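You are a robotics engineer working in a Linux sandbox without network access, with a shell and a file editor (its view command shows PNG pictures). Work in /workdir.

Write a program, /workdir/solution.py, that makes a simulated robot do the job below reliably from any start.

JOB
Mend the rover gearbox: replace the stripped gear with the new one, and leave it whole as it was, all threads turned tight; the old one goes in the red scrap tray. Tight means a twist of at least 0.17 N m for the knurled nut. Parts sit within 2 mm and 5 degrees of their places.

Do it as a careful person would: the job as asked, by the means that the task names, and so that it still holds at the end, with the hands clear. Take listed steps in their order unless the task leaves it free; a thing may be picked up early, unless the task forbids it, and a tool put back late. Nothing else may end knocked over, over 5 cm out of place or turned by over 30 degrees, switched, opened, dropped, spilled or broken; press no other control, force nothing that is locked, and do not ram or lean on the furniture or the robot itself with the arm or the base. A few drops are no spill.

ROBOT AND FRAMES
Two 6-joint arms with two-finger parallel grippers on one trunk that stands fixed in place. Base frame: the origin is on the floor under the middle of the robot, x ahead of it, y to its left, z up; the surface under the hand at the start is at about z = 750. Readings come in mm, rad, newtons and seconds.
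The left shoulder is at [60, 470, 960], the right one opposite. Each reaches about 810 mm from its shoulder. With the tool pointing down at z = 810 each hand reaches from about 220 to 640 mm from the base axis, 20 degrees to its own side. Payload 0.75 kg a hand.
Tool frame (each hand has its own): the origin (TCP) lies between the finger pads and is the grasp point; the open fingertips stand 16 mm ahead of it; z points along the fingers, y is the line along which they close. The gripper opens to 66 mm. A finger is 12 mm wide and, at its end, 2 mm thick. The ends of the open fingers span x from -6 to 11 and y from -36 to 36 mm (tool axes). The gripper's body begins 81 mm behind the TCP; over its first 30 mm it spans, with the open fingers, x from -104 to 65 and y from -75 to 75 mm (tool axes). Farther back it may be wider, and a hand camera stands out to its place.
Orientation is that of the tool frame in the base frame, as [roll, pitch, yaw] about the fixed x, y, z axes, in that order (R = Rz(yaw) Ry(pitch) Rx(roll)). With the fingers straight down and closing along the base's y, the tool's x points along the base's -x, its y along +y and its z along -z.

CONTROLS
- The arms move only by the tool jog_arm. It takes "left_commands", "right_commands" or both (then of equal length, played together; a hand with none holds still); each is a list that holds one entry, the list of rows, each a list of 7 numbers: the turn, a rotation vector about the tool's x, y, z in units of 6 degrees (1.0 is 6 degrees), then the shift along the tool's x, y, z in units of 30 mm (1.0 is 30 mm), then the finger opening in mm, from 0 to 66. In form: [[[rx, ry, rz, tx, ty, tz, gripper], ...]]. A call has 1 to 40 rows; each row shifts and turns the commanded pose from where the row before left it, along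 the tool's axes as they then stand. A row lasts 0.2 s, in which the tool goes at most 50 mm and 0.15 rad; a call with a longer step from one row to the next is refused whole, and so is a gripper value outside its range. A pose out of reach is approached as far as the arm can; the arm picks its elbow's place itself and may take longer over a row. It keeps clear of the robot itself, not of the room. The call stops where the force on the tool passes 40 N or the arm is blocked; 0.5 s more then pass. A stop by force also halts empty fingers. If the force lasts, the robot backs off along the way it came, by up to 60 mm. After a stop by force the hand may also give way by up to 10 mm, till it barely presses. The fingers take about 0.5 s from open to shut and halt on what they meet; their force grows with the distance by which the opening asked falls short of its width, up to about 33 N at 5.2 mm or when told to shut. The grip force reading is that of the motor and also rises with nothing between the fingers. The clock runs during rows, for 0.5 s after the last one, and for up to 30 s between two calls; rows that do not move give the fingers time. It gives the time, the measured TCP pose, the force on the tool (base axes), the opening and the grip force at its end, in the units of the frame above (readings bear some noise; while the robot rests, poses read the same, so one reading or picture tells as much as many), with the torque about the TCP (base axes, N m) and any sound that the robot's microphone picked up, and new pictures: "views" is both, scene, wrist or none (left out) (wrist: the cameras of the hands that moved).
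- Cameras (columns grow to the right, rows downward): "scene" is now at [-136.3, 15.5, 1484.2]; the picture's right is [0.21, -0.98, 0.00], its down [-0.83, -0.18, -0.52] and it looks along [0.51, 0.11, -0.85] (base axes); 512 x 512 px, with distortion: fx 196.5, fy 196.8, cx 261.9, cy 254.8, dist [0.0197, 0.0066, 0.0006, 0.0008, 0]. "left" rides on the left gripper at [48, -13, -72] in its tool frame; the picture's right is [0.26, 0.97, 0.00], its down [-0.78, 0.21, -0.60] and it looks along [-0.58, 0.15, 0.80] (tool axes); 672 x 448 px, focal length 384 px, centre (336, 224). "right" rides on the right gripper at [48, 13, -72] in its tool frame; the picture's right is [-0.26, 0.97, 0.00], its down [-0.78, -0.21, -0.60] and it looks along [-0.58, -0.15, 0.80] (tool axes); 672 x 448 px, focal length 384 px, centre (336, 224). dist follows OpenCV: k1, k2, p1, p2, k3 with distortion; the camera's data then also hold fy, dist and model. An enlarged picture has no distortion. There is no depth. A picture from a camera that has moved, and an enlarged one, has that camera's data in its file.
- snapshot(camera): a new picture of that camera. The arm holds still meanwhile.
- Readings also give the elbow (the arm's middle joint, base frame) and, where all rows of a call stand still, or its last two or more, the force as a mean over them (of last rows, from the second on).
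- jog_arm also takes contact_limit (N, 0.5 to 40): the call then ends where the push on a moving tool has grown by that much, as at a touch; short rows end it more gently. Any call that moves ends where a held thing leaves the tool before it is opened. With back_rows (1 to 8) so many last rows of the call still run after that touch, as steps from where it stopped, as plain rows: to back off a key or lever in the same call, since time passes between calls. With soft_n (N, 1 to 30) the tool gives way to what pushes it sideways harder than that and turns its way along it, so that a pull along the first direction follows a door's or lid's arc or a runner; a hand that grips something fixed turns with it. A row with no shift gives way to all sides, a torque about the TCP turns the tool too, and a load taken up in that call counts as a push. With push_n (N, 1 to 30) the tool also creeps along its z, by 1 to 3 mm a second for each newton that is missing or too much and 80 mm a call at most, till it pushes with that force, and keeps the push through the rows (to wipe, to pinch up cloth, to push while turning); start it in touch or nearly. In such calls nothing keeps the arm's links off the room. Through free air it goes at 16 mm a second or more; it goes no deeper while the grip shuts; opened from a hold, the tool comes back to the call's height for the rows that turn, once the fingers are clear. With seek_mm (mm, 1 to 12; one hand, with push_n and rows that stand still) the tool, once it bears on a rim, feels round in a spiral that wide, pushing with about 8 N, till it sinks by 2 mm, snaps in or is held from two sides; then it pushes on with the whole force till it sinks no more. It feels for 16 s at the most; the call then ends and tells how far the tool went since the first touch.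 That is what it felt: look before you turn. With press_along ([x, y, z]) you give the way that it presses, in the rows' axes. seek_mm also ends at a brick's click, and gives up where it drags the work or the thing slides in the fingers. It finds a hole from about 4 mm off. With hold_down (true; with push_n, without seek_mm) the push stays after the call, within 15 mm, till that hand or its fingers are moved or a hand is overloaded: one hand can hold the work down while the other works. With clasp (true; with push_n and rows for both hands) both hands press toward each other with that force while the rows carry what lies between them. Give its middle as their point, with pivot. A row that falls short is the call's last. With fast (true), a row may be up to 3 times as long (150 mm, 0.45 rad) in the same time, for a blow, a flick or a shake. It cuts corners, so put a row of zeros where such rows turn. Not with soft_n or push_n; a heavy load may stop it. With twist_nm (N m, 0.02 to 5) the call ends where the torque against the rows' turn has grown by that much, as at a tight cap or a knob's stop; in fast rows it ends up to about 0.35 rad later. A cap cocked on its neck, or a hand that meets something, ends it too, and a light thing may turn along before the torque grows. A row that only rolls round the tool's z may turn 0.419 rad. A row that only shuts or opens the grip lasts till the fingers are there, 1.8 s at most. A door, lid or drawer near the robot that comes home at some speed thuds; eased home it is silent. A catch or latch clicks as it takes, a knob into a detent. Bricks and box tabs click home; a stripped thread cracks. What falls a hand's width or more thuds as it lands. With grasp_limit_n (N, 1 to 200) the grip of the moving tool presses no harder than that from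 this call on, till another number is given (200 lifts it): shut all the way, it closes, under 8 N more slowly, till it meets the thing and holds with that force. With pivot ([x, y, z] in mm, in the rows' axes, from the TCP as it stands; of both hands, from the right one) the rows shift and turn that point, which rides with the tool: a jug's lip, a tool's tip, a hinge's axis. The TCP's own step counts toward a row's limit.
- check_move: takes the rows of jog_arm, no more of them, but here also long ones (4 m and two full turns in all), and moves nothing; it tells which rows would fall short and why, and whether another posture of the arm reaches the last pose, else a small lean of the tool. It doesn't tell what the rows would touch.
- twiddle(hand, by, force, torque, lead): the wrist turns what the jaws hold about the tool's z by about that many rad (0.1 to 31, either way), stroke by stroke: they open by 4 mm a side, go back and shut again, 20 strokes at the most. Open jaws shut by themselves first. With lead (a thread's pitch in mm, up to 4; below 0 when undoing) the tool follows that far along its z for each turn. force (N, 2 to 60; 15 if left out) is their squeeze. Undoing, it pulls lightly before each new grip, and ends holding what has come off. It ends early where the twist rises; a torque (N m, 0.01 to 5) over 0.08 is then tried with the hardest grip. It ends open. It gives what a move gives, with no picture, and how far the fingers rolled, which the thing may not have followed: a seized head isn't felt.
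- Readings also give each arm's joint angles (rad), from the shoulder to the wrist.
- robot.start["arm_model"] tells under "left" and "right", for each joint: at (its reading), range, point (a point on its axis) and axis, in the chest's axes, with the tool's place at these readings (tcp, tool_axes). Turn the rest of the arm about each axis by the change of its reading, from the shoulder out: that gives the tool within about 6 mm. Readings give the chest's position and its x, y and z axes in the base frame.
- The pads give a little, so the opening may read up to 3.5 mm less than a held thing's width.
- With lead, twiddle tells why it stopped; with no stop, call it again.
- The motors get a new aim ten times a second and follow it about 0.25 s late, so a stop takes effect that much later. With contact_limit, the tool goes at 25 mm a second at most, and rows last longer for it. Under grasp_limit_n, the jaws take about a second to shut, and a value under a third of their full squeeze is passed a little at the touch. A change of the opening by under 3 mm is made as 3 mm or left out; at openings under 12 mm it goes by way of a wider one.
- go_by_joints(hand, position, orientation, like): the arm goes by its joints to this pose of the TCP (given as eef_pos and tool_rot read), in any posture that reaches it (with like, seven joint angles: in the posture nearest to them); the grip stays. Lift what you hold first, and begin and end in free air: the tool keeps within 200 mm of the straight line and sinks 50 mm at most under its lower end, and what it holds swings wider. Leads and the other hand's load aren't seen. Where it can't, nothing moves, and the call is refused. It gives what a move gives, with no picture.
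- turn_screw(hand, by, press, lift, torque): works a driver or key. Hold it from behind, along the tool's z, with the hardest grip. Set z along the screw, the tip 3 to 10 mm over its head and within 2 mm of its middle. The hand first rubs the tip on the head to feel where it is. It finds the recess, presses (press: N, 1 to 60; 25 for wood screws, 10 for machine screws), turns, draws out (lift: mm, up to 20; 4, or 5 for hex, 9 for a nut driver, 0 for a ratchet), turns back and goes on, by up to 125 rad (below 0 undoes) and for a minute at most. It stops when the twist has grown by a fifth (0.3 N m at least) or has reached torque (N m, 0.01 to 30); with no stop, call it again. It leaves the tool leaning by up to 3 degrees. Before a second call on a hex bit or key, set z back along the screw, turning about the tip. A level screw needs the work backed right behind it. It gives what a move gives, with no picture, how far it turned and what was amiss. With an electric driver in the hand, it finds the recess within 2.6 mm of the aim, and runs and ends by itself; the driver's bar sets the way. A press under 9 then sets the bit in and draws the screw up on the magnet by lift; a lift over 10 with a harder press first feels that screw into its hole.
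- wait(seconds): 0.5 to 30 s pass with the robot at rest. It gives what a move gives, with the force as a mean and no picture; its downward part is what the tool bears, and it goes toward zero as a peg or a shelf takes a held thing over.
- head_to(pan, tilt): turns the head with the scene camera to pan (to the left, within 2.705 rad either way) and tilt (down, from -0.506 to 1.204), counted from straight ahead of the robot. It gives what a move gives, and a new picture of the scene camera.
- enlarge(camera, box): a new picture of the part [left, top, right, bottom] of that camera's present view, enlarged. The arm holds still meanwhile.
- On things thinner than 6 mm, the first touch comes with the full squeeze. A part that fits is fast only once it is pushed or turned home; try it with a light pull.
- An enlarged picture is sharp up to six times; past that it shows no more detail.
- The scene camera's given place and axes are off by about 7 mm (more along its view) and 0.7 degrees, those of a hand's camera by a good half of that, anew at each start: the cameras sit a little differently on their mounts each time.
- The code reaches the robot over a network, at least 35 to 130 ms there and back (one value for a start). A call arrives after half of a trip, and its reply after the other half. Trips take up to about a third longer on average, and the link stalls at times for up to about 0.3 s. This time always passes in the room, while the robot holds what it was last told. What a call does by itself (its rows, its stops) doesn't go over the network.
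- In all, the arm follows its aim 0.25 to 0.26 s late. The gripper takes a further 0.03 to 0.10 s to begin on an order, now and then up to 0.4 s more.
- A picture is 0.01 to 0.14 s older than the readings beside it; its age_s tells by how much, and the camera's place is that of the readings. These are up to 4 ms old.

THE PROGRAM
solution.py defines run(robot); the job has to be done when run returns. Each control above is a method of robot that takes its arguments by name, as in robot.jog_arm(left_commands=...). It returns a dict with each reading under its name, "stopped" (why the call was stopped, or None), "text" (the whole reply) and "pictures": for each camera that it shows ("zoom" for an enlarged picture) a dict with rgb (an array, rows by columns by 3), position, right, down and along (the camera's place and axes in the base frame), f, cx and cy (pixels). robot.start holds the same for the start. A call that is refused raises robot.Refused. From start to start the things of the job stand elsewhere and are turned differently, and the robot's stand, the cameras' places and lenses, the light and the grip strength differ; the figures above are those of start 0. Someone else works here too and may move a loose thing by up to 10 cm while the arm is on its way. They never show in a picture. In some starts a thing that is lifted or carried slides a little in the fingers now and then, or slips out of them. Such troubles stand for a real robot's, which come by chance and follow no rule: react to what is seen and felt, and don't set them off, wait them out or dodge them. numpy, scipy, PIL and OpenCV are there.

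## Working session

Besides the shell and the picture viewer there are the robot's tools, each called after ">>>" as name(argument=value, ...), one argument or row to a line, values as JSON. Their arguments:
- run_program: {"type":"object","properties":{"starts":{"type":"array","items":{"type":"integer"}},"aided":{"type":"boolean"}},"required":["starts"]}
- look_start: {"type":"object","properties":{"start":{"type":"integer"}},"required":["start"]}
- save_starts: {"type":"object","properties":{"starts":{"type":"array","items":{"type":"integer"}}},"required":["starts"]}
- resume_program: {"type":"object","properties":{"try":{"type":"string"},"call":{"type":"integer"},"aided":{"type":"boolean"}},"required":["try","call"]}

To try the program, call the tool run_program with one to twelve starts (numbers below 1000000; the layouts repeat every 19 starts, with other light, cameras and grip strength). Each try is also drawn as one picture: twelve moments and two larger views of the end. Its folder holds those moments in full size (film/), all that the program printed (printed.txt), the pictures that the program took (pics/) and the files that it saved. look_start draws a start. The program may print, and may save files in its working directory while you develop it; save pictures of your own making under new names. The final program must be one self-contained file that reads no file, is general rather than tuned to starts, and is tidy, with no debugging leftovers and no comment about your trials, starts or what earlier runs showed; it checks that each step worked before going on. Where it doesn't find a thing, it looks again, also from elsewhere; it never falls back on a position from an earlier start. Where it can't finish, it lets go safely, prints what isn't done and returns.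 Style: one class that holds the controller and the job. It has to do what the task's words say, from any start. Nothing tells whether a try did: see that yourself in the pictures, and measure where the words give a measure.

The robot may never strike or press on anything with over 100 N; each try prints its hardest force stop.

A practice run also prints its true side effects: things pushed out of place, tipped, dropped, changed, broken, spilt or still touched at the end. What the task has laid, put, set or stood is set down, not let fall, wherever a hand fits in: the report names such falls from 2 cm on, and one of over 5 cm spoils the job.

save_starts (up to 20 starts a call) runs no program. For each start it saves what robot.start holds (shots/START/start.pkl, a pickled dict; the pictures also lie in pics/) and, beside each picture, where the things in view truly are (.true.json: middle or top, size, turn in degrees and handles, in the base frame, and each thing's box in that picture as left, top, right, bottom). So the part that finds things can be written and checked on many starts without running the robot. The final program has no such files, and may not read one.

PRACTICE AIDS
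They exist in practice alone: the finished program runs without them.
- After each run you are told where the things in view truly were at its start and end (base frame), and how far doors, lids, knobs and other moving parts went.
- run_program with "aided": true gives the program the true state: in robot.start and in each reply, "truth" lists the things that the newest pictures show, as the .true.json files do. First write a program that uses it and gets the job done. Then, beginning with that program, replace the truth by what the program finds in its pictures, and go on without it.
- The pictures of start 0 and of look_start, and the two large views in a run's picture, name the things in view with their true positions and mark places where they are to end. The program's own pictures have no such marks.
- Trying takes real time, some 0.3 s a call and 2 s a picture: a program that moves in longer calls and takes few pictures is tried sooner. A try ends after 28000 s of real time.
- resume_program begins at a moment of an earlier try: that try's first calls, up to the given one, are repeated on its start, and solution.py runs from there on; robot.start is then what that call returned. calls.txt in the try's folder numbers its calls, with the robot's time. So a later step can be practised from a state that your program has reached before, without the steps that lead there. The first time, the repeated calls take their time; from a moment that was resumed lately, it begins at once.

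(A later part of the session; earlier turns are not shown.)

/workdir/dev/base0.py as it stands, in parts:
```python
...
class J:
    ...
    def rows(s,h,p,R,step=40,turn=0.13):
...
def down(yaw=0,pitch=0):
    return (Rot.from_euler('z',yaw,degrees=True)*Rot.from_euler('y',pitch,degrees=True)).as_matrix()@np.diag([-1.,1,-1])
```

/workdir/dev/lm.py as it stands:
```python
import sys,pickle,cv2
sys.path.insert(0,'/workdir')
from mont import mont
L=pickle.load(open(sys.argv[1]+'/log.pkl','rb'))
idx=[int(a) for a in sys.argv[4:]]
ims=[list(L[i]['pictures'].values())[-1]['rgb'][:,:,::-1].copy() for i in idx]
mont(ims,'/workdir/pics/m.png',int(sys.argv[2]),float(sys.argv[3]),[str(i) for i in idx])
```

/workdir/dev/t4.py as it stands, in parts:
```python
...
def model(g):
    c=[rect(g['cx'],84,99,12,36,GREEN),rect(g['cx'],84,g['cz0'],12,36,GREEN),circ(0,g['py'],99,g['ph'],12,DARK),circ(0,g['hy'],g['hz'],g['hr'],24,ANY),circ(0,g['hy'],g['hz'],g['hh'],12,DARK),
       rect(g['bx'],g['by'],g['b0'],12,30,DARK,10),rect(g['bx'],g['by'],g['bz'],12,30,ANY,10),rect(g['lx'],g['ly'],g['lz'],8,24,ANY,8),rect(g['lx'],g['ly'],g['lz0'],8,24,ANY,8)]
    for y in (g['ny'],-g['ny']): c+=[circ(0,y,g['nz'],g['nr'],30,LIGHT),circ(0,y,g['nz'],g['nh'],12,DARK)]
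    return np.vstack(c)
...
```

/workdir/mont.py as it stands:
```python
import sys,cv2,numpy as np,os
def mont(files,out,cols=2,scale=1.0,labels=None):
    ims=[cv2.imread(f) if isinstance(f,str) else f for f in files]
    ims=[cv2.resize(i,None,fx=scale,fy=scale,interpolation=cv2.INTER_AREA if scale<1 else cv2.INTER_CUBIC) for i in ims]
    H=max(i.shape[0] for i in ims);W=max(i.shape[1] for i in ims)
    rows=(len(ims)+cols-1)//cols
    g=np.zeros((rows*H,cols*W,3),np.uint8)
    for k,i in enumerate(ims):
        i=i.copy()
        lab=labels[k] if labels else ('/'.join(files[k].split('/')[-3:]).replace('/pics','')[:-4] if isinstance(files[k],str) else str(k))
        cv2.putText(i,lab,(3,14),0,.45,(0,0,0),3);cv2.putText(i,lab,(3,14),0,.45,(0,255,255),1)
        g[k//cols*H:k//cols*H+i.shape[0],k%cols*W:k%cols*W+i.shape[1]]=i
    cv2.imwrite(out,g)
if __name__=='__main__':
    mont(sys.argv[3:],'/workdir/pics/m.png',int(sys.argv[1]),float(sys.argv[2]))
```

View /workdir/start0/pics/000_scene.png

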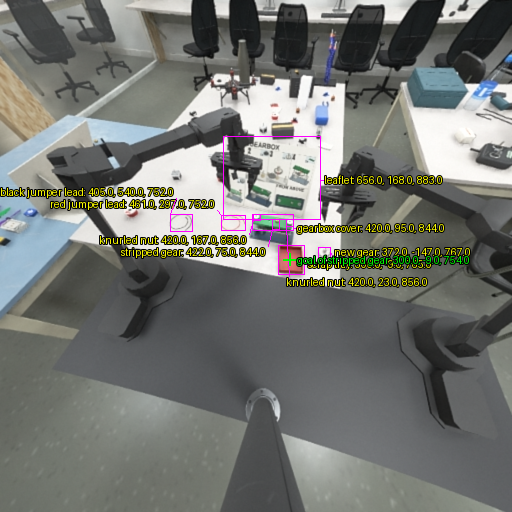

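```bash
cd /workdir; python3 dev/lm.py runs/005_start1 3 0.8 1 2 5 6 7 8 9 10 11; ls runs/005_start1/pics | head -50
```

```text
000_left.json
000_left.png
000_right.json
000_right.png
000_scene.json
000_scene.png
002_left.json
002_left.png
003_left.json
003_left.png
005_left.json
005_left.png
006_left.json
006_left.png
007_left.json
007_left.png
009_left.json
009_left.png
010_left.json
010_left.png
011_left.json
011_left.png
012_left.json
012_left.png
014_left.json
014_left.png
015_left.json
015_left.png
017_left.json
017_left.png
018_left.json
018_left.png
020_left.json
020_left.png
021_left.json
021_left.png
023_left.json
023_left.png
024_left.json
024_left.png
025_left.json
025_left.png
027_left.json
027_left.png
028_left.json
028_left.png
031_right.json
031_right.png
032_right.json
032_right.pngTraceback (most recent call last):
  File "/workdir/dev/lm.py", line 6, in <module>
    ims=[list(L[i]['pictures'].values())[-1]['rgb'][:,:,::-1].copy() for i in idx]
         ~~~~~~~~~~~~~~~~~~~~~~~~~~~~~~~^^^^
IndexError: list index out of range
```

```bash
cd /workdir; python3 dev/lm.py runs/005_start1 3 0.9 2 5 6 7 8 9 10 11 12
```

```text
(no output)
```

View /workdir/pics/m.png

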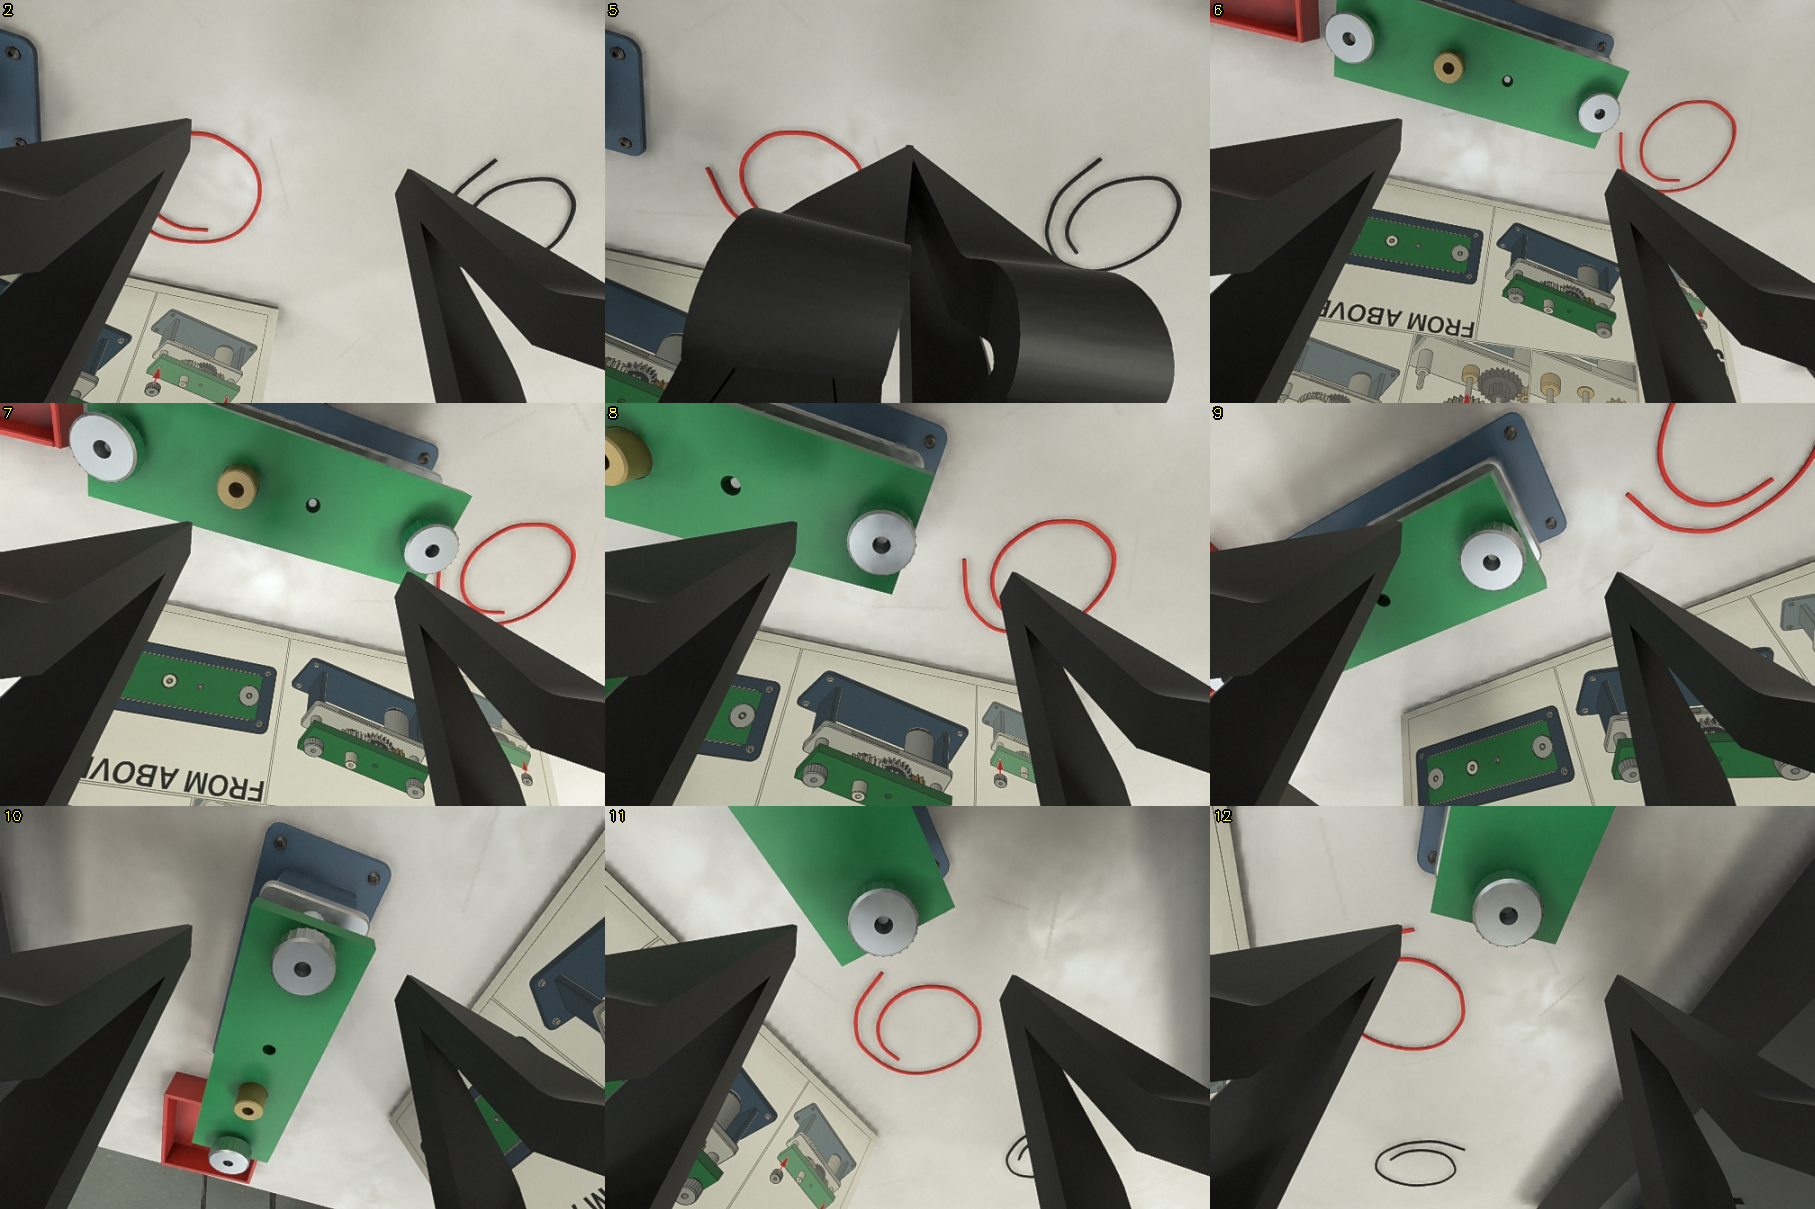

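```bash
cd /workdir; ls runs/006_start0 runs/006_start0/pics; cat runs/006_start0/calls.txt | cut -c1-200; for f in runs/006_start0/pics/*zoom*.json; do cat $f; echo; done; python3 mont.py 3 0.8 runs/006_start*/pics/*zoom*.png; cat start0/pics/000_scene.json; python3 -c "
import pickle
for s in range(19):
    d=pickle.load(open(f'shots/{s}/start.pkl','rb'));p=d['pictures']['scene'];print(s,d['head pan, tilt'],p['position'],p['f'],d['left_eef_pos'],d['right_eef_pos'])
print(d.keys(),p.keys(),d['arm_model'])"
```

```text
runs/006_start0:
calls.txt
film
film.png
log.pkl
pics
printed.txt
solution.py

runs/006_start0/pics:
000_left.json
000_left.png
000_right.json
000_right.png
000_scene.json
000_scene.png
1 3.8 s jog_arm
2 4.6 s jog_arm
3 5.4 s jog_arm
4 6.2 s jog_arm
5 7.2 s jog_arm
6 7.9 s jog_arm
7 8.7 s jog_arm
8 9.5 s jog_arm
9 10.3 s jog_arm
10 11.1 s jog_arm
11 11.9 s jog_arm
12 12.8 s jog_arm
13 13.6 s jog_arm
14 14.4 s jog_arm
15 15.2 s jog_arm
16 16.1 s jog_arm
17 16.9 s jog_arm
18 17.6 s jog_arm
19 18.4 s jog_arm
20 19.2 s jog_arm
21 20.0 s jog_arm
22 20.8 s jog_arm
23 24.6 s jog_arm
24 25.4 s jog_arm
25 26.2 s jog_arm
26 27.0 s jog_arm
27 27.8 s jog_arm
28 28.6 s jog_arm
29 29.3 s jog_arm
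30 30.1 s jog_arm
31 30.9 s jog_arm
32 31.7 s jog_arm
33 32.5 s jog_arm
34 33.3 s jog_arm
35 34.1 s jog_arm
36 34.9 s jog_arm
37 35.7 s jog_arm
38 36.5 s jog_arm
39 37.2 s jog_arm
40 38.0 s jog_arm
41 38.9 s jog_arm
42 39.7 s jog_arm
43 40.5 s jog_arm
44 41.3 s jog_arm
45 45.1 s jog_arm
46 45.9 s jog_arm
47 46.7 s jog_arm
48 47.5 s jog_arm
49 48.2 s jog_arm
50 49.0 s jog_arm
51 49.8 s jog_arm
52 50.6 s jog_arm
53 51.4 s jog_arm
54 52.2 s jog_arm
55 53.0 s jog_arm
56 53.8 s jog_arm
57 54.8 s jog_arm
58 55.6 s jog_arm
59 56.4 s jog_arm
60 57.1 s jog_arm
61 58.0 s jog_arm
62 58.7 s jog_arm
63 59.5 s jog_arm
64 60.3 s jog_arm
65 61.1 s jog_arm
66 61.9 s jog_arm
67 65.7 s jog_arm
68 66.5 s jog_arm
69 67.2 s jog_arm
70 68.0 s jog_arm
71 68.8 s jog_arm
72 69.6 s jog_arm
73 70.4 s jog_arm
74 71.2 s jog_arm
75 72.0 s jog_arm
76 72.8 s jog_arm
77 73.6 s jog_arm
78 74.3 s jog_arm
79 75.2 s jog_arm
80 75.9 s jog_arm
81 76.7 s jog_arm
82 77.5 s jog_arm
83 78.3 s jog_arm
84 79.1 s jog_arm
85 79.9 s jog_arm
86 80.8 s jog_arm
87 81.6 s jog_arm
88 82.4 s jog_arm

{"position": [-136.3, 15.5, 1484.2], "right": [0.2144, -0.9767, 0.0], "down": [-0.8342, -0.1831, -0.5201], "along": [0.508, 0.1115, -0.8541], "f": 196.5, "cx": 261.9, "cy": 254.8, "fy": 196.8, "dist": [0.0197, 0.0066, 0.0006, 0.0008, 0], "model": "radial", "age_s": 0.03}0 [0.216, 1.025] [-136.3   15.5 1484.2] 196.5 [364.0, 205.0, 1047.7] [331.8, -118.1, 1009.4]
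1 [-0.016, 0.962] [-1.3030e+02 -1.2000e+00  1.4888e+03] 222.3 [335.9, 109.3, 1009.3] [322.7, -143.9, 1010.3]
2 [-0.237, 0.913] [-129.4  -18.8 1492.6] 246.7 [264.3, 119.9, 1071.5] [320.9, -147.4, 1064.7]
3 [0.026, 1.072] [-138.1    1.9 1480.7] 254.7 [354.6, 222.3, 1060.2] [339.1, -98.4, 1033.8]
4 [0.183, 1.087] [-140.4   12.3 1479.7] 236.0 [325.1, 139.9, 1010.4] [326.5, -134.0, 1010.0]
5 [-0.248, 0.869] [-127.1  -20.3 1496.1] 218.5 [325.5, 137.6, 1045.0] [334.4, -111.6, 1039.6]
6 [-0.15, 0.892] [-126.8  -12.2 1494.3] 193.8 [412.9, 234.6, 1009.9] [278.2, -76.3, 1086.8]
7 [0.045, 0.777] [-119.5    4.  1504.1] 262.2 [368.9, 289.2, 1095.3] [339.8, -92.3, 1008.8]
8 [0.117, 1.08] [-139.2    8.  1480.2] 203.2 [361.9, 208.4, 1010.4] [374.6, -182.6, 1010.7]
9 [0.045, 0.836] [-122.7    3.9 1498.9] 236.0 [318.0, 273.0, 1101.4] [348.1, -48.4, 1008.4]
10 [-0.033, 0.867] [-124.5   -2.8 1496.3] 217.0 [327.8, 131.9, 1010.2] [272.6, -95.4, 1064.2]
11 [0.082, 0.731] [-117.6    7.4 1508. ] 197.5 [348.3, 231.9, 1082.4] [346.7, -59.5, 1031.5]
12 [0.028, 0.953] [-129.7    2.1 1489.5] 233.3 [299.8, 189.7, 1100.1] [268.3, -108.1, 1081.5]
13 [-0.061, 0.953] [-129.9   -4.7 1489.4] 189.4 [303.9, 181.6, 1092.4] [274.8, -88.9, 1070.0]
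14 [-0.115, 0.749] [-118.6  -10.2 1506.5] 220.0 [351.5, 226.6, 1059.2] [279.4, -70.5, 1063.8]
15 [0.197, 0.735] [-119.2   17.6 1507.7] 230.3 [361.5, 209.2, 1010.8] [271.9, -98.0, 1072.4]
16 [0.068, 0.958] [-130.3    5.2 1489.1] 230.1 [381.8, 307.9, 1086.4] [348.1, -50.2, 1031.5]
17 [-0.384, 1.136] [-147.7  -23.9 1476.4] 185.6 [335.4, 112.1, 1010.1] [305.8, -178.6, 1089.1]
18 [-0.199, 1.086] [-140.3  -13.4 1479.9] 205.8 [330.1, 126.9, 1010.1] [361.7, -207.2, 1010.8]
dict_keys(['stopped', 'text', 't', 'left_eef_pos', 'left_tool_rot', 'left_ft_force', 'left_wrist_torque', 'left_finger_gap', 'left_grasp_force', 'left_joint angles', 'left_elbow', 'right_eef_pos', 'right_tool_rot', 'right_ft_force', 'right_wrist_torque', 'right_finger_gap', 'right_grasp_force', 'right_joint angles', 'right_elbow', 'chest position', 'chest axes', 'head pan, tilt', 'pictures', 'arm_model']) dict_keys(['position', 'right', 'down', 'along', 'f', 'cx', 'cy', 'fy', 'dist', 'model', 'age_s', 'rgb']) {'left': {'at': [0.90391, 0.28466, 0.00017, 1.35699, 0.00035, 1.52001, 0.89867], 'range': [[-3.05433, 3.05433], [-1.81514, 1.22173], [0.0, 0.0], [0.03491, 3.10669], [-3.05433, 3.05433], [-1.8326, 2.19911], [-3.05433, 3.05433]], 'point': [[60.0, 470.0, -48.1], [60.0, 470.0, 0.0], [60.0, 470.0, 0.0], [147.4, 358.9, 271.2], [270.8, 202.1, 257.1], [332.5, 123.7, 250.0], [331.2, 125.4, 145.3]], 'axis': [[0.0, 0.0, -1.0], [0.7858, 0.6185, 0.0], [0.0, 0.0, 0.0], [0.7858, 0.6185, 0.0], [-0.6169, 0.7838, 0.0707], [0.7858, 0.6185, -0.0003], [0.0126, -0.0155, 0.9998]], 'slides': [False, False, False, False, False, False, False], 'tcp': [330.1, 126.8, 50.3], 'tool_axes': [[-0.9999, 0.0045, 0.0118], [0.0046, 0.9999, 0.0154], [-0.0118, 0.0155, -0.9998]]}, 'right': {'at': [0.71558, 0.16074, 0.00017, 1.53118, 0.00227, 1.47149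, 0.71017], 'range': [[-3.05433, 3.05433], [-1.81514, 1.22173], [0.0, 0.0], [0.03491, 3.10669], [-3.05433, 3.05433], [-1.8326, 2.19911], [-3.05433, 3.05433]], 'point': [[60.0, -470.0, -48.0], [60.0, -470.0, 0.0], [60.0, -470.0, 0.0], [140.6, -399.9, 286.6], [290.4, -269.7, 262.5], [365.3, -204.6, 250.4], [363.5, -205.9, 145.7]], 'axis': [[0.0, 0.0, 1.0], [-0.6561, 0.7547, 0.0], [0.0, 0.0, 0.0], [-0.6561, 0.7547, 0.0], [0.7492, 0.6513, -0.1207], [-0.6559, 0.7549, 0.0023], [-0.0179, -0.0125, -0.9998]], 'slides': [False, False, False, False, False, False, False], 'tcp': [361.8, -207.1, 50.7], 'tool_axes': [[-0.9998, -0.0043, 0.0172], [-0.0045, 0.9999, -0.0125], [-0.0171, -0.0125, -0.9998]]}}cat: 'runs/006_start0/pics/*zoom*.json': No such file or directory
[ WARN:0@0.010] global loadsave.cpp:275 findDecoder imread_('runs/006_start*/pics/*zoom*.png'): can't open/read file: check file path/integrity
Traceback (most recent call last):
  File "/workdir/mont.py", line 15, in <module>
    mont(sys.argv[3:],'/workdir/pics/m.png',int(sys.argv[1]),float(sys.argv[2]))
    ~~~~^^^^^^^^^^^^^^^^^^^^^^^^^^^^^^^^^^^^^^^^^^^^^^^^^^^^^^^^^^^^^^^^^^^^^^^^
  File "/workdir/mont.py", line 4, in mont
    ims=[cv2.resize(i,None,fx=scale,fy=scale,interpolation=cv2.INTER_AREA if scale<1 else cv2.INTER_CUBIC) for i in ims]
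         ~~~~~~~~~~^^^^^^^^^^^^^^^^^^^^^^^^^^^^^^^^^^^^^^^^^^^^^^^^^^^^^^^^^^^^^^^^^^^^^^^^^^^^^^^^^^^^^^^
cv2.error: OpenCV(4.12.0) /io/opencv/modules/imgproc/src/resize.cpp:4208: error: (-215:Assertion failed) !ssize.empty() in function 'resize'
```

View /workdir/pics/m.png

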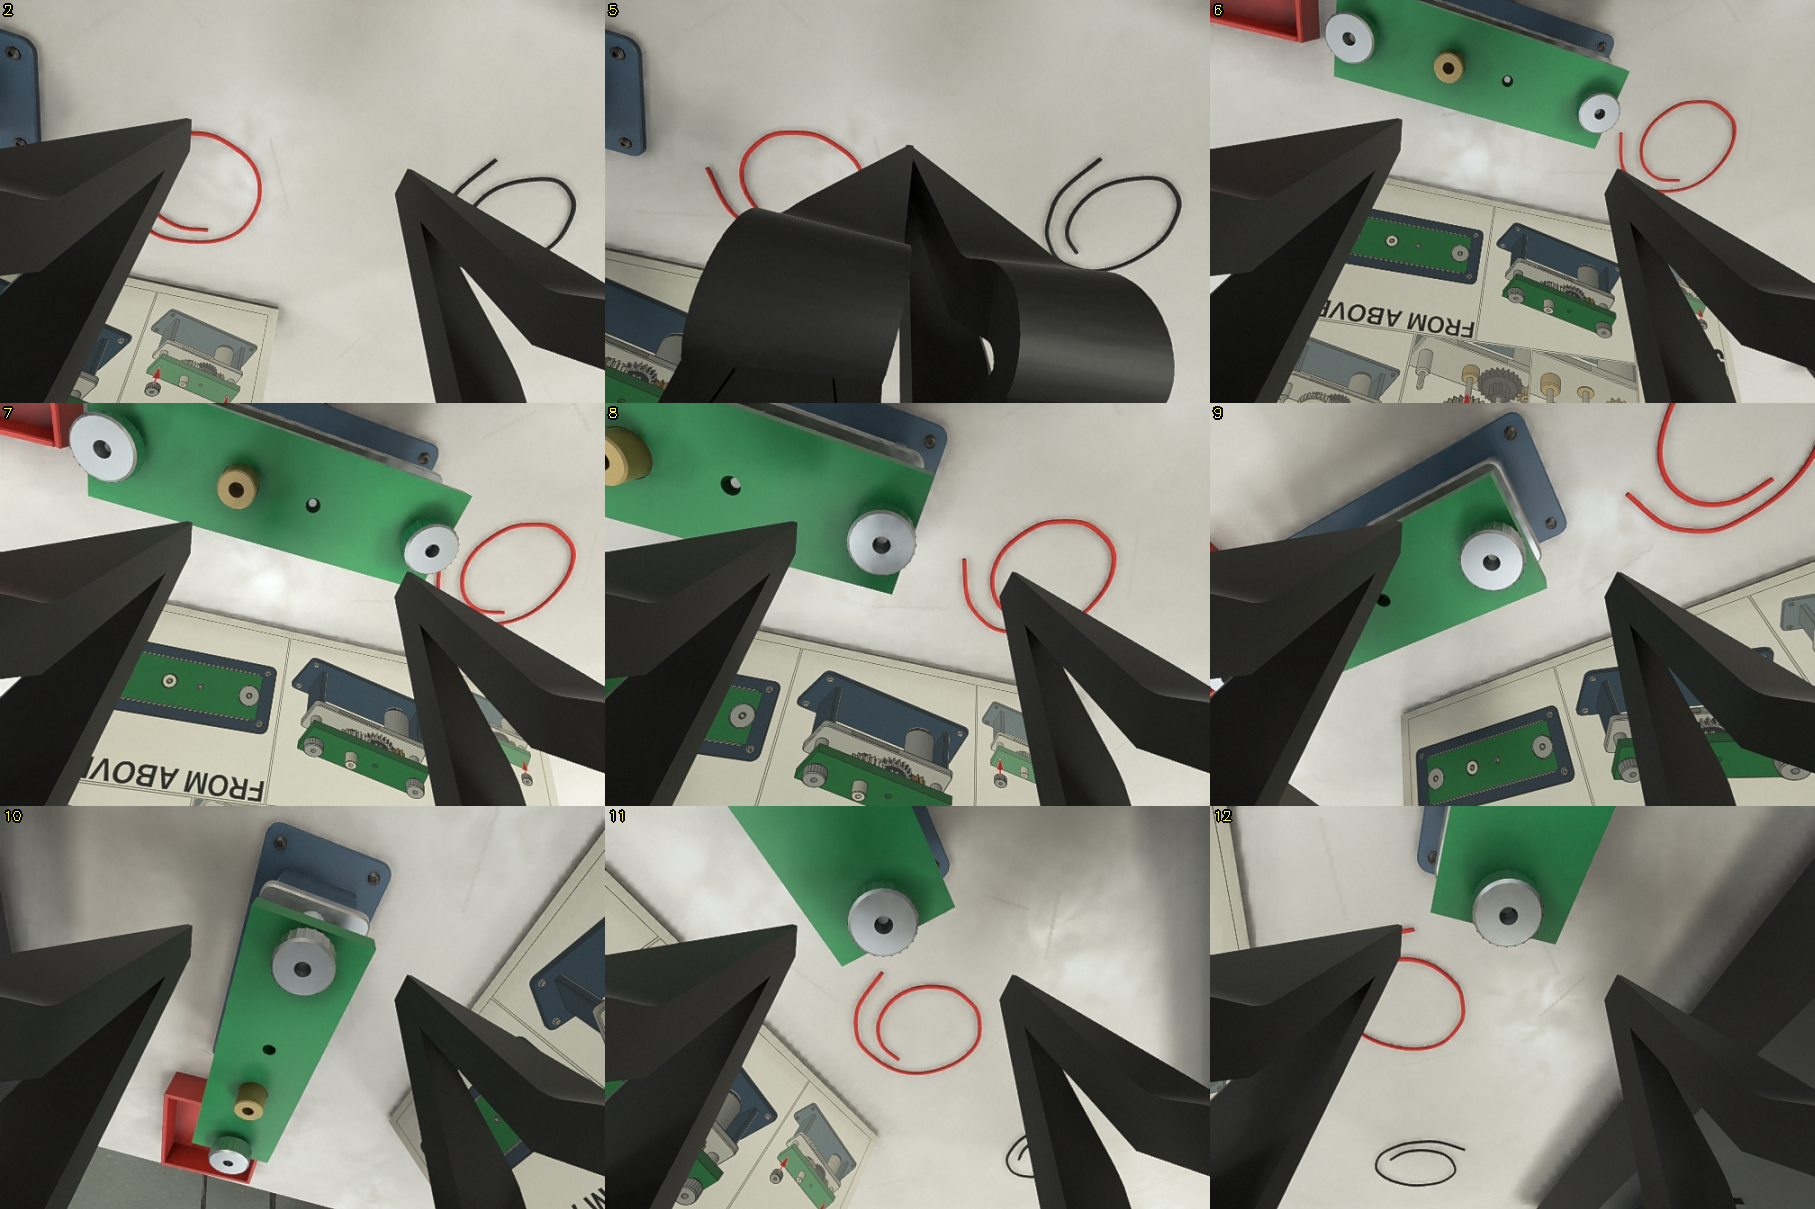

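```bash
cd /workdir; ls runs/*/pics/*zoom*.png; for f in $(ls runs/*/pics/*zoom*.json | head -3); do cat $f; echo; done; python3 mont.py 3 0.8 $(ls runs/*/pics/*zoom*.png | head -6); cat runs/003_start0/solution.py | tail -25
```

```text
runs/003_start0/pics/003_zoom.png
runs/003_start0/pics/004_zoom.png
runs/003_start0/pics/006_zoom.png
runs/003_start0/pics/008_zoom.png
{"position": [-136.3, 15.5, 1484.2], "right": [0.2144, -0.9767, 0.0], "down": [-0.8342, -0.1831, -0.5201], "along": [0.508, 0.1115, -0.8541], "f": 876.9, "cx": 209.1, "cy": 553.4, "age_s": 0.051}
{"position": [-136.3, 15.5, 1484.2], "right": [0.2144, -0.9767, 0.0], "down": [-0.8342, -0.1831, -0.5201], "along": [0.508, 0.1115, -0.8541], "f": 1186.2, "cx": 162.1, "cy": 360.0, "age_s": 0.041}
{"position": [292.2, 165.6, 1042.7], "right": [-0.0618, 0.9934, -0.0966], "down": [0.4837, 0.1145, 0.8677], "along": [0.873, 0.0069, -0.4876], "f": 767.3, "cx": 336.0, "cy": 448.0, "age_s": 0.026}
    def move(s,h,p,R,**k):
        p=np.array(p,float)
        s.o=s.r.jog_arm(**{h+'_commands':[s.rows(h,p,R)]},**k)
        q,Q=s.pose(h)
        print(h,'to',p,'err',(q-p).round(1),np.degrees(Rot.from_matrix(Q@R.T).as_rotvec()).round(2),s.o['stopped'],s.o[h+'_ft_force'],s.o['t'])
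        return s.o
def down(yaw=0,pitch=0):
    return (Rot.from_euler('z',yaw,degrees=True)*Rot.from_euler('y',pitch,degrees=True)).as_matrix()@np.diag([-1.,1,-1])
def run(robot):
    j=J(robot)
    j.move('left',[300,400,1000],down())
    o=j.move('right',[300,-330,1000],down(),views='both')
    print(o['text'])
    o=robot.enlarge(camera='scene',box=[215,130,330,245]); print(o['text'])
    robot.enlarge(camera='scene',box=[235,195,320,280])
    j.move('left',[370,160,1000],down(-10,-25),views='wrist')
    robot.enlarge(camera='left',box=[168,0,504,224])
    j.move('left',[330,95,900],down(0,0),views='wrist')
    robot.enlarge(camera='left',box=[100,60,500,330])
    j.move('left',[300,95,830],down(0,-25),views='wrist')
    j.move('left',[330,95,920],down(0,0))
    j.move('left',[420,167,920],down(0,0),views='wrist')
    j.move('left',[420,167,920],down(0,0),views='wrist')
    j.move('left',[420,167,890],down(0,0),views='wrist')
    print(j.o['text'])
```

View /workdir/pics/m.png

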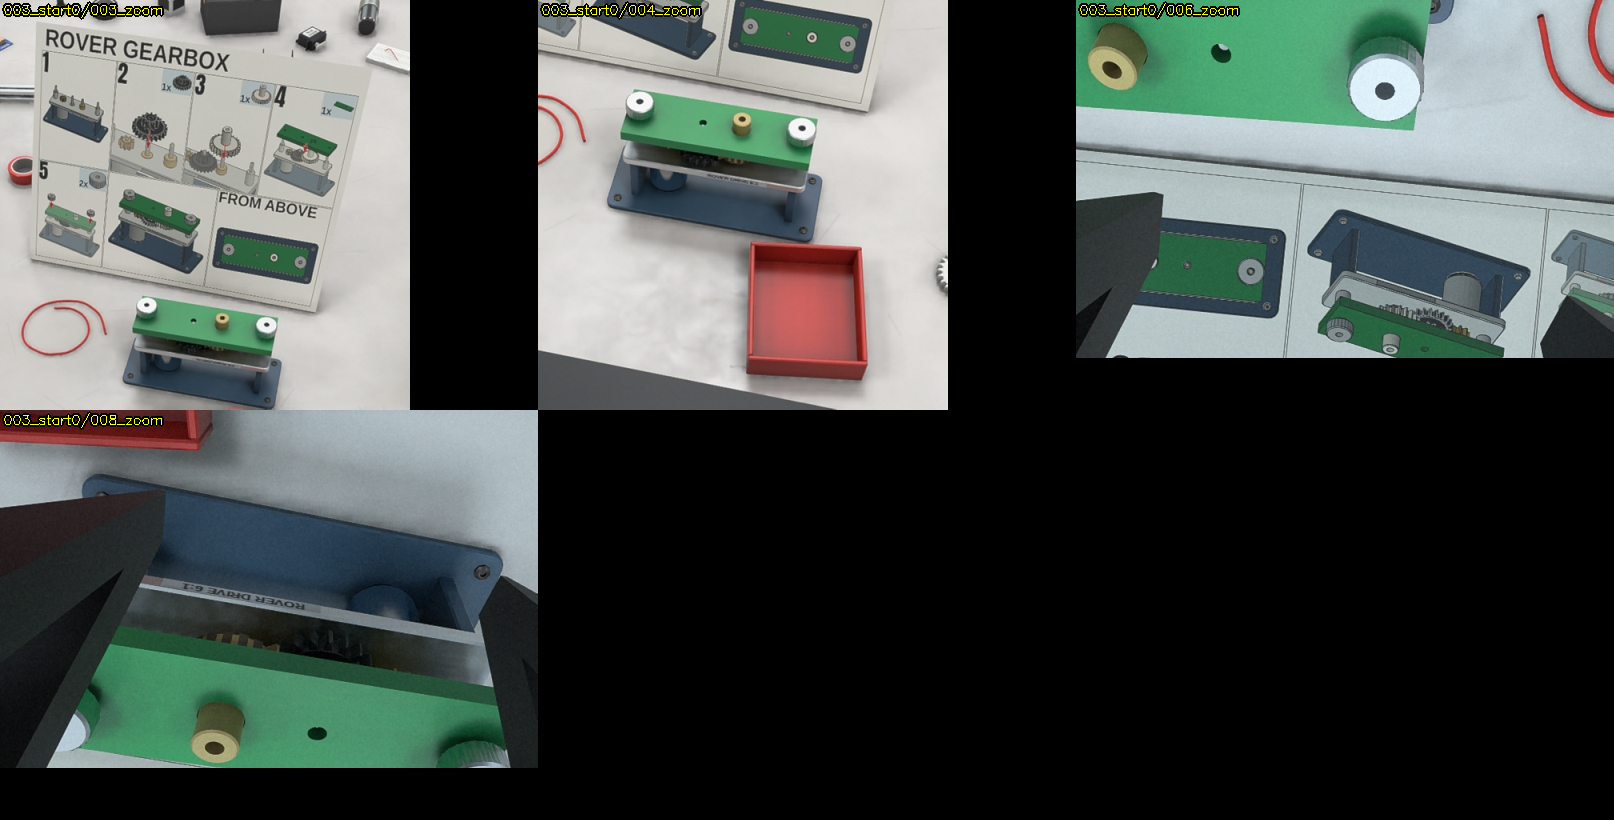

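```bash
mkdir -p /workdir/src && cd /workdir && cat > src/a_geom.py <<'EOF'
"""Mend the rover gearbox: swap the stripped gear for the new one and close the box again.

Lengths are in mm. Places are given in the gearbox's own frame: the origin lies on the table under
the middle of the cover, y runs along the cover from the output gear to the motor, and z is up.
"""
from types import SimpleNamespace

import cv2
import numpy as np

# ---------------------------------------------------------------------------------- rigid motions

UP = np.array([0.0, 0.0, 1.0])


def frame(rotation=np.eye(3), place=(0, 0, 0)):
    pose = np.eye(4)
    pose[:3, :3], pose[:3, 3] = rotation, place
    return pose


def rotation_by(vector):
    return cv2.Rodrigues(np.array(vector, float))[0]


def rotation_vector(pose):
    from_matrix = np.ascontiguousarray(pose[:3, :3])
    skew = (from_matrix - from_matrix.T)[[2, 0, 1], [1, 2, 0]] / 2
    return skew if np.linalg.norm(skew) < 1e-3 and np.trace(from_matrix) > 0 else cv2.Rodrigues(from_matrix)[0].ravel()


def motion(twist):
    """The pose for a rotation vector followed by a shift, six numbers in all."""
    return frame(rotation_by(twist[:3]), twist[3:])


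def twist_of(pose):
    return np.r_[rotation_vector(pose), pose[:3, 3]]


def inverse(pose):
    return frame(pose[:3, :3].T, -pose[:3, :3].T @ pose[:3, 3])


def apply(pose, points):
    return np.asarray(points, float) @ pose[:3, :3].T + pose[:3, 3]


def shifted(pose, shift):
    return frame(pose[:3, :3], pose[:3, 3] + shift)


def upright(x, y, z=0.0, yaw=0.0):
    return frame(rotation_by(UP * yaw), (x, y, z))


def pointing_down(place, yaw, lean=(0, 0, 0)):
    """A tool pose with the fingers down; at yaw 0 they close along y and the camera looks along x."""
    return frame(rotation_by(lean) @ rotation_by(UP * yaw) @ np.diag([-1.0, 1.0, -1.0]), place)


def yaw_of(pose):
    return np.arctan2(-pose[0, 1], pose[1, 1])


def tilt_of(pose):
    return np.arccos(min(1.0, abs(pose[2, 2])))


def wrapped(angle, period=2 * np.pi):
    return (angle + period / 2) % period - period / 2


def spatial(pose):
    """The matrix that takes a small twist from a frame's own axes to those of its parent."""
    turn, matrix = pose[:3, :3], np.zeros((6, 6))
    matrix[:3, :3] = matrix[3:, 3:] = turn
    matrix[3:, :3] = np.cross(pose[:3, 3], turn.T).T
    return matrix


def spread(turn, shift):
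    """A covariance of a pose from the deviations of its turns and shifts (one or three of each)."""
    return np.diag(np.r_[np.ones(3) * turn, np.ones(3) * shift] ** 2)


def nearest_rotation(matrix):
    left, _, right = np.linalg.svd(matrix)
    return left @ right


# ------------------------------------------------------------------------------------- kinematics

JOINTS = [0, 1, 3, 4, 5, 6]
WRIST_TO_TCP = 199.6
REACH = 600.0


def chain_of(model, chest):
    axes = np.array(model["axis"])[JOINTS]
    points = apply(chest, np.array(model["point"])[JOINTS])
    return SimpleNamespace(
        axes=axes / np.linalg.norm(axes, axis=1, keepdims=True) @ chest[:3, :3].T, points=points,
        at=np.array(model["at"])[JOINTS], limits=np.array(model["range"])[JOINTS], shoulder=points[1],
        tool=chest @ frame(nearest_rotation(np.array(model["tool_axes"]).T), model["tcp"]))


def forward(chain, joints):
    """The tool's pose in the base frame, and each joint's twist about the base's origin."""
    pose, twists = np.eye(4), np.zeros((6, 6))
    for k, (axis, point) in enumerate(zip(chain.axes, chain.points)):
        twists[:3, k], twists[3:, k] = pose[:3, :3] @ axis, pose[:3, :3] @ point + pose[:3, 3]
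        turn = rotation_by(axis * (joints[k] - chain.at[k]))
        pose = pose @ frame(turn, point - turn @ point)
    twists[3:] = np.cross(twists[3:].T, twists[:3].T).T
    return pose @ chain.tool, twists


def backward(chain, goal):
    """The elbow-up joint angles for a tool pose in the base frame, or None if it is out of reach."""
    ray = goal[:3, 3] - WRIST_TO_TCP * goal[:3, 2] - chain.shoulder
    if np.linalg.norm(ray) > REACH + 5:
        return None
    azimuth = np.arctan2(ray[1], ray[0])
    joints = np.array([azimuth * chain.axes[0, 2], 0.3, 1.3, 0.0, 1.5, 0.0])
    joints[5] = wrapped(yaw_of(goal) - azimuth) * np.sign(chain.axes[5] @ -chain.tool[:3, 2])
    for _ in range(60):
        pose, twists = forward(chain, joints)
        step = np.linalg.solve(twists, twist_of(goal @ inverse(pose)))
        joints = joints + step / max(1.0, np.abs(step).max() / 0.15)
        if np.abs(step).max() < 1e-5:
            inside = (joints > chain.limits[:, 0] + 0.02) & (joints < chain.limits[:, 1] - 0.02)
            return joints if inside.all() else None
    return None


def likeness(postures, others):
    """How alike the arm's unmodelled joint errors are between postures, as their covariance."""
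    apart = (np.atleast_2d(postures)[:, None] - others[None]) / [0.5, 0.4, 0.6, 0.5, 0.6, 3.0]
    return 0.004 ** 2 * np.exp(-0.5 * (apart ** 2).sum(2))


EOF
cat > dev/c1.py <<'EOF'
import sys,pickle,time
sys.path[:0]=['/workdir/src']
from a_geom import *
d=pickle.load(open('shots/0/start.pkl','rb'))
for h in ('left','right'):
    c=chain_of(d['arm_model'][h],frame(np.array(d['chest axes']).T,d['chest position']))
    q=np.array(d[h+'_joint angles'])[JOINTS];T,J=forward(c,q);print(T[:3,3],d[h+'_eef_pos'],backward(c,T),q)
    s=1 if h=='left' else -1
    t=time.time()
    for p,y in (((420,50*s,870),0),((420,50*s,870),-2.5*s),((250,300*s,780),1.5*s),((300,400*s,1000),0),((440,35*s,870),0),((200,300*s,1100),0)): print(backward(c,pointing_down(p,y)))
    print(time.time()-t)
EOF
python3 dev/c1.py
```

```text
[ 364.42189694  204.50319343 1047.41702735] [364.0, 205.0, 1047.7] [ 7.17000000e-01  1.66000000e-01  1.40100000e+00 -1.44055614e-17
  1.59700000e+00  7.14000000e-01] [0.717 0.166 1.401 0.    1.597 0.714]
[8.61847041e-01 8.08411113e-01 9.44432482e-01 5.81454409e-04
 1.38914973e+00 8.60891185e-01]
[ 8.62382952e-01  8.08291123e-01  9.44657644e-01 -8.95590830e-04
  1.38849019e+00 -1.63830553e+00]
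[7.29359767e-01 1.82968413e-01 2.46684953e+00 1.26898357e-03
 4.91140608e-01 2.22735462e+00]
[ 2.83169786e-01 -3.37623450e-01  2.11998596e+00  1.89376209e-04
  1.35989316e+00  2.82277911e-01]
[8.52471624e-01 9.45227503e-01 6.84153923e-01 5.67373537e-04
 1.51261780e+00 8.51593959e-01]
[ 8.81042819e-01 -4.49090060e-01  1.87368198e+00  5.88163755e-04
  1.71738908e+00  8.80294260e-01]
0.012482404708862305
[ 331.6670761  -117.83421821 1009.14183839] [331.8, -118.1, 1009.4] [0.913 0.316 1.314 0.002 1.534 0.906] [0.913 0.316 1.314 0.002 1.534 0.906]
[8.62139304e-01 8.09497444e-01 9.42525342e-01 5.06602053e-04
 1.39012009e+00 8.61149969e-01]
[ 8.62568502e-01  8.08760176e-01  9.43907551e-01 -8.52212264e-04
  1.38893548e+00 -1.63817545e+00]
[7.29668760e-01 1.82918766e-01 2.46636607e+00 1.05002353e-03
 4.91899037e-01 2.22779810e+00]
[ 2.84123864e-01 -3.37639168e-01  2.11994558e+00  1.37173320e-04
  1.36007258e+00  2.83195822e-01]
[8.52755833e-01 9.46901544e-01 6.81115357e-01 5.00627654e-04
 1.51413137e+00 8.51833456e-01]
[ 8.81724275e-01 -4.48580579e-01  1.87331041e+00  5.30697280e-04
  1.71740158e+00  8.80913053e-01]
0.012618541717529297
```

```bash
cd /workdir && cat dev/base0.py > solution.py && cat >> solution.py <<'EOF'
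def box(p,P):
    C=np.c_[p['right'],p['down'],p['along']];Q=(np.array(P)-p['position'])@C;u=Q[:,:2]/Q[:,2:]*p['f']+[p['cx'],p['cy']]
    c=(u.min(0)+u.max(0))/2;r=np.ptp(u,axis=0).max()/2
    return [int(v) for v in np.r_[c-r,c+r]]
def run(robot):
    j=J(robot);out={'start':robot.start}
    a=j.rows('left',np.array([280,430,1000.]),down(0),25);b=j.rows('right',np.array([280,-400,1000.]),down(0),25)
    n=max(len(a),len(b));z=[[0,0,0,0,0,0,66]]
    out['park']=robot.jog_arm(left_commands=[a+z*(n-len(a)+1)],right_commands=[b+z*(n-len(b)+1)],views='wrist')
    z=[[0,0,0,0,0,0,34]]*3
    out['park2']=robot.jog_arm(left_commands=[z],right_commands=[z],views='wrist')
    o=robot.head_to(pan=0,tilt=.95);p=o['pictures']['scene'];out['head']=o
    out['wide']=robot.enlarge(camera='scene',box=box(p,[[200,-330,750],[200,380,750],[620,0,750]]))
    T=robot.start['truth'];T=T['things'] if isinstance(T,dict) else T
    c=[t for t in T if t['name']=='gearbox cover'][0]['centre']
    out['near']=robot.enlarge(camera='scene',box=box(p,[[c[0],c[1]-150,800],[c[0],c[1]+150,800]]))
    pickle.dump(out,open('log.pkl','wb'))
EOF
```

```text
(no output)
```

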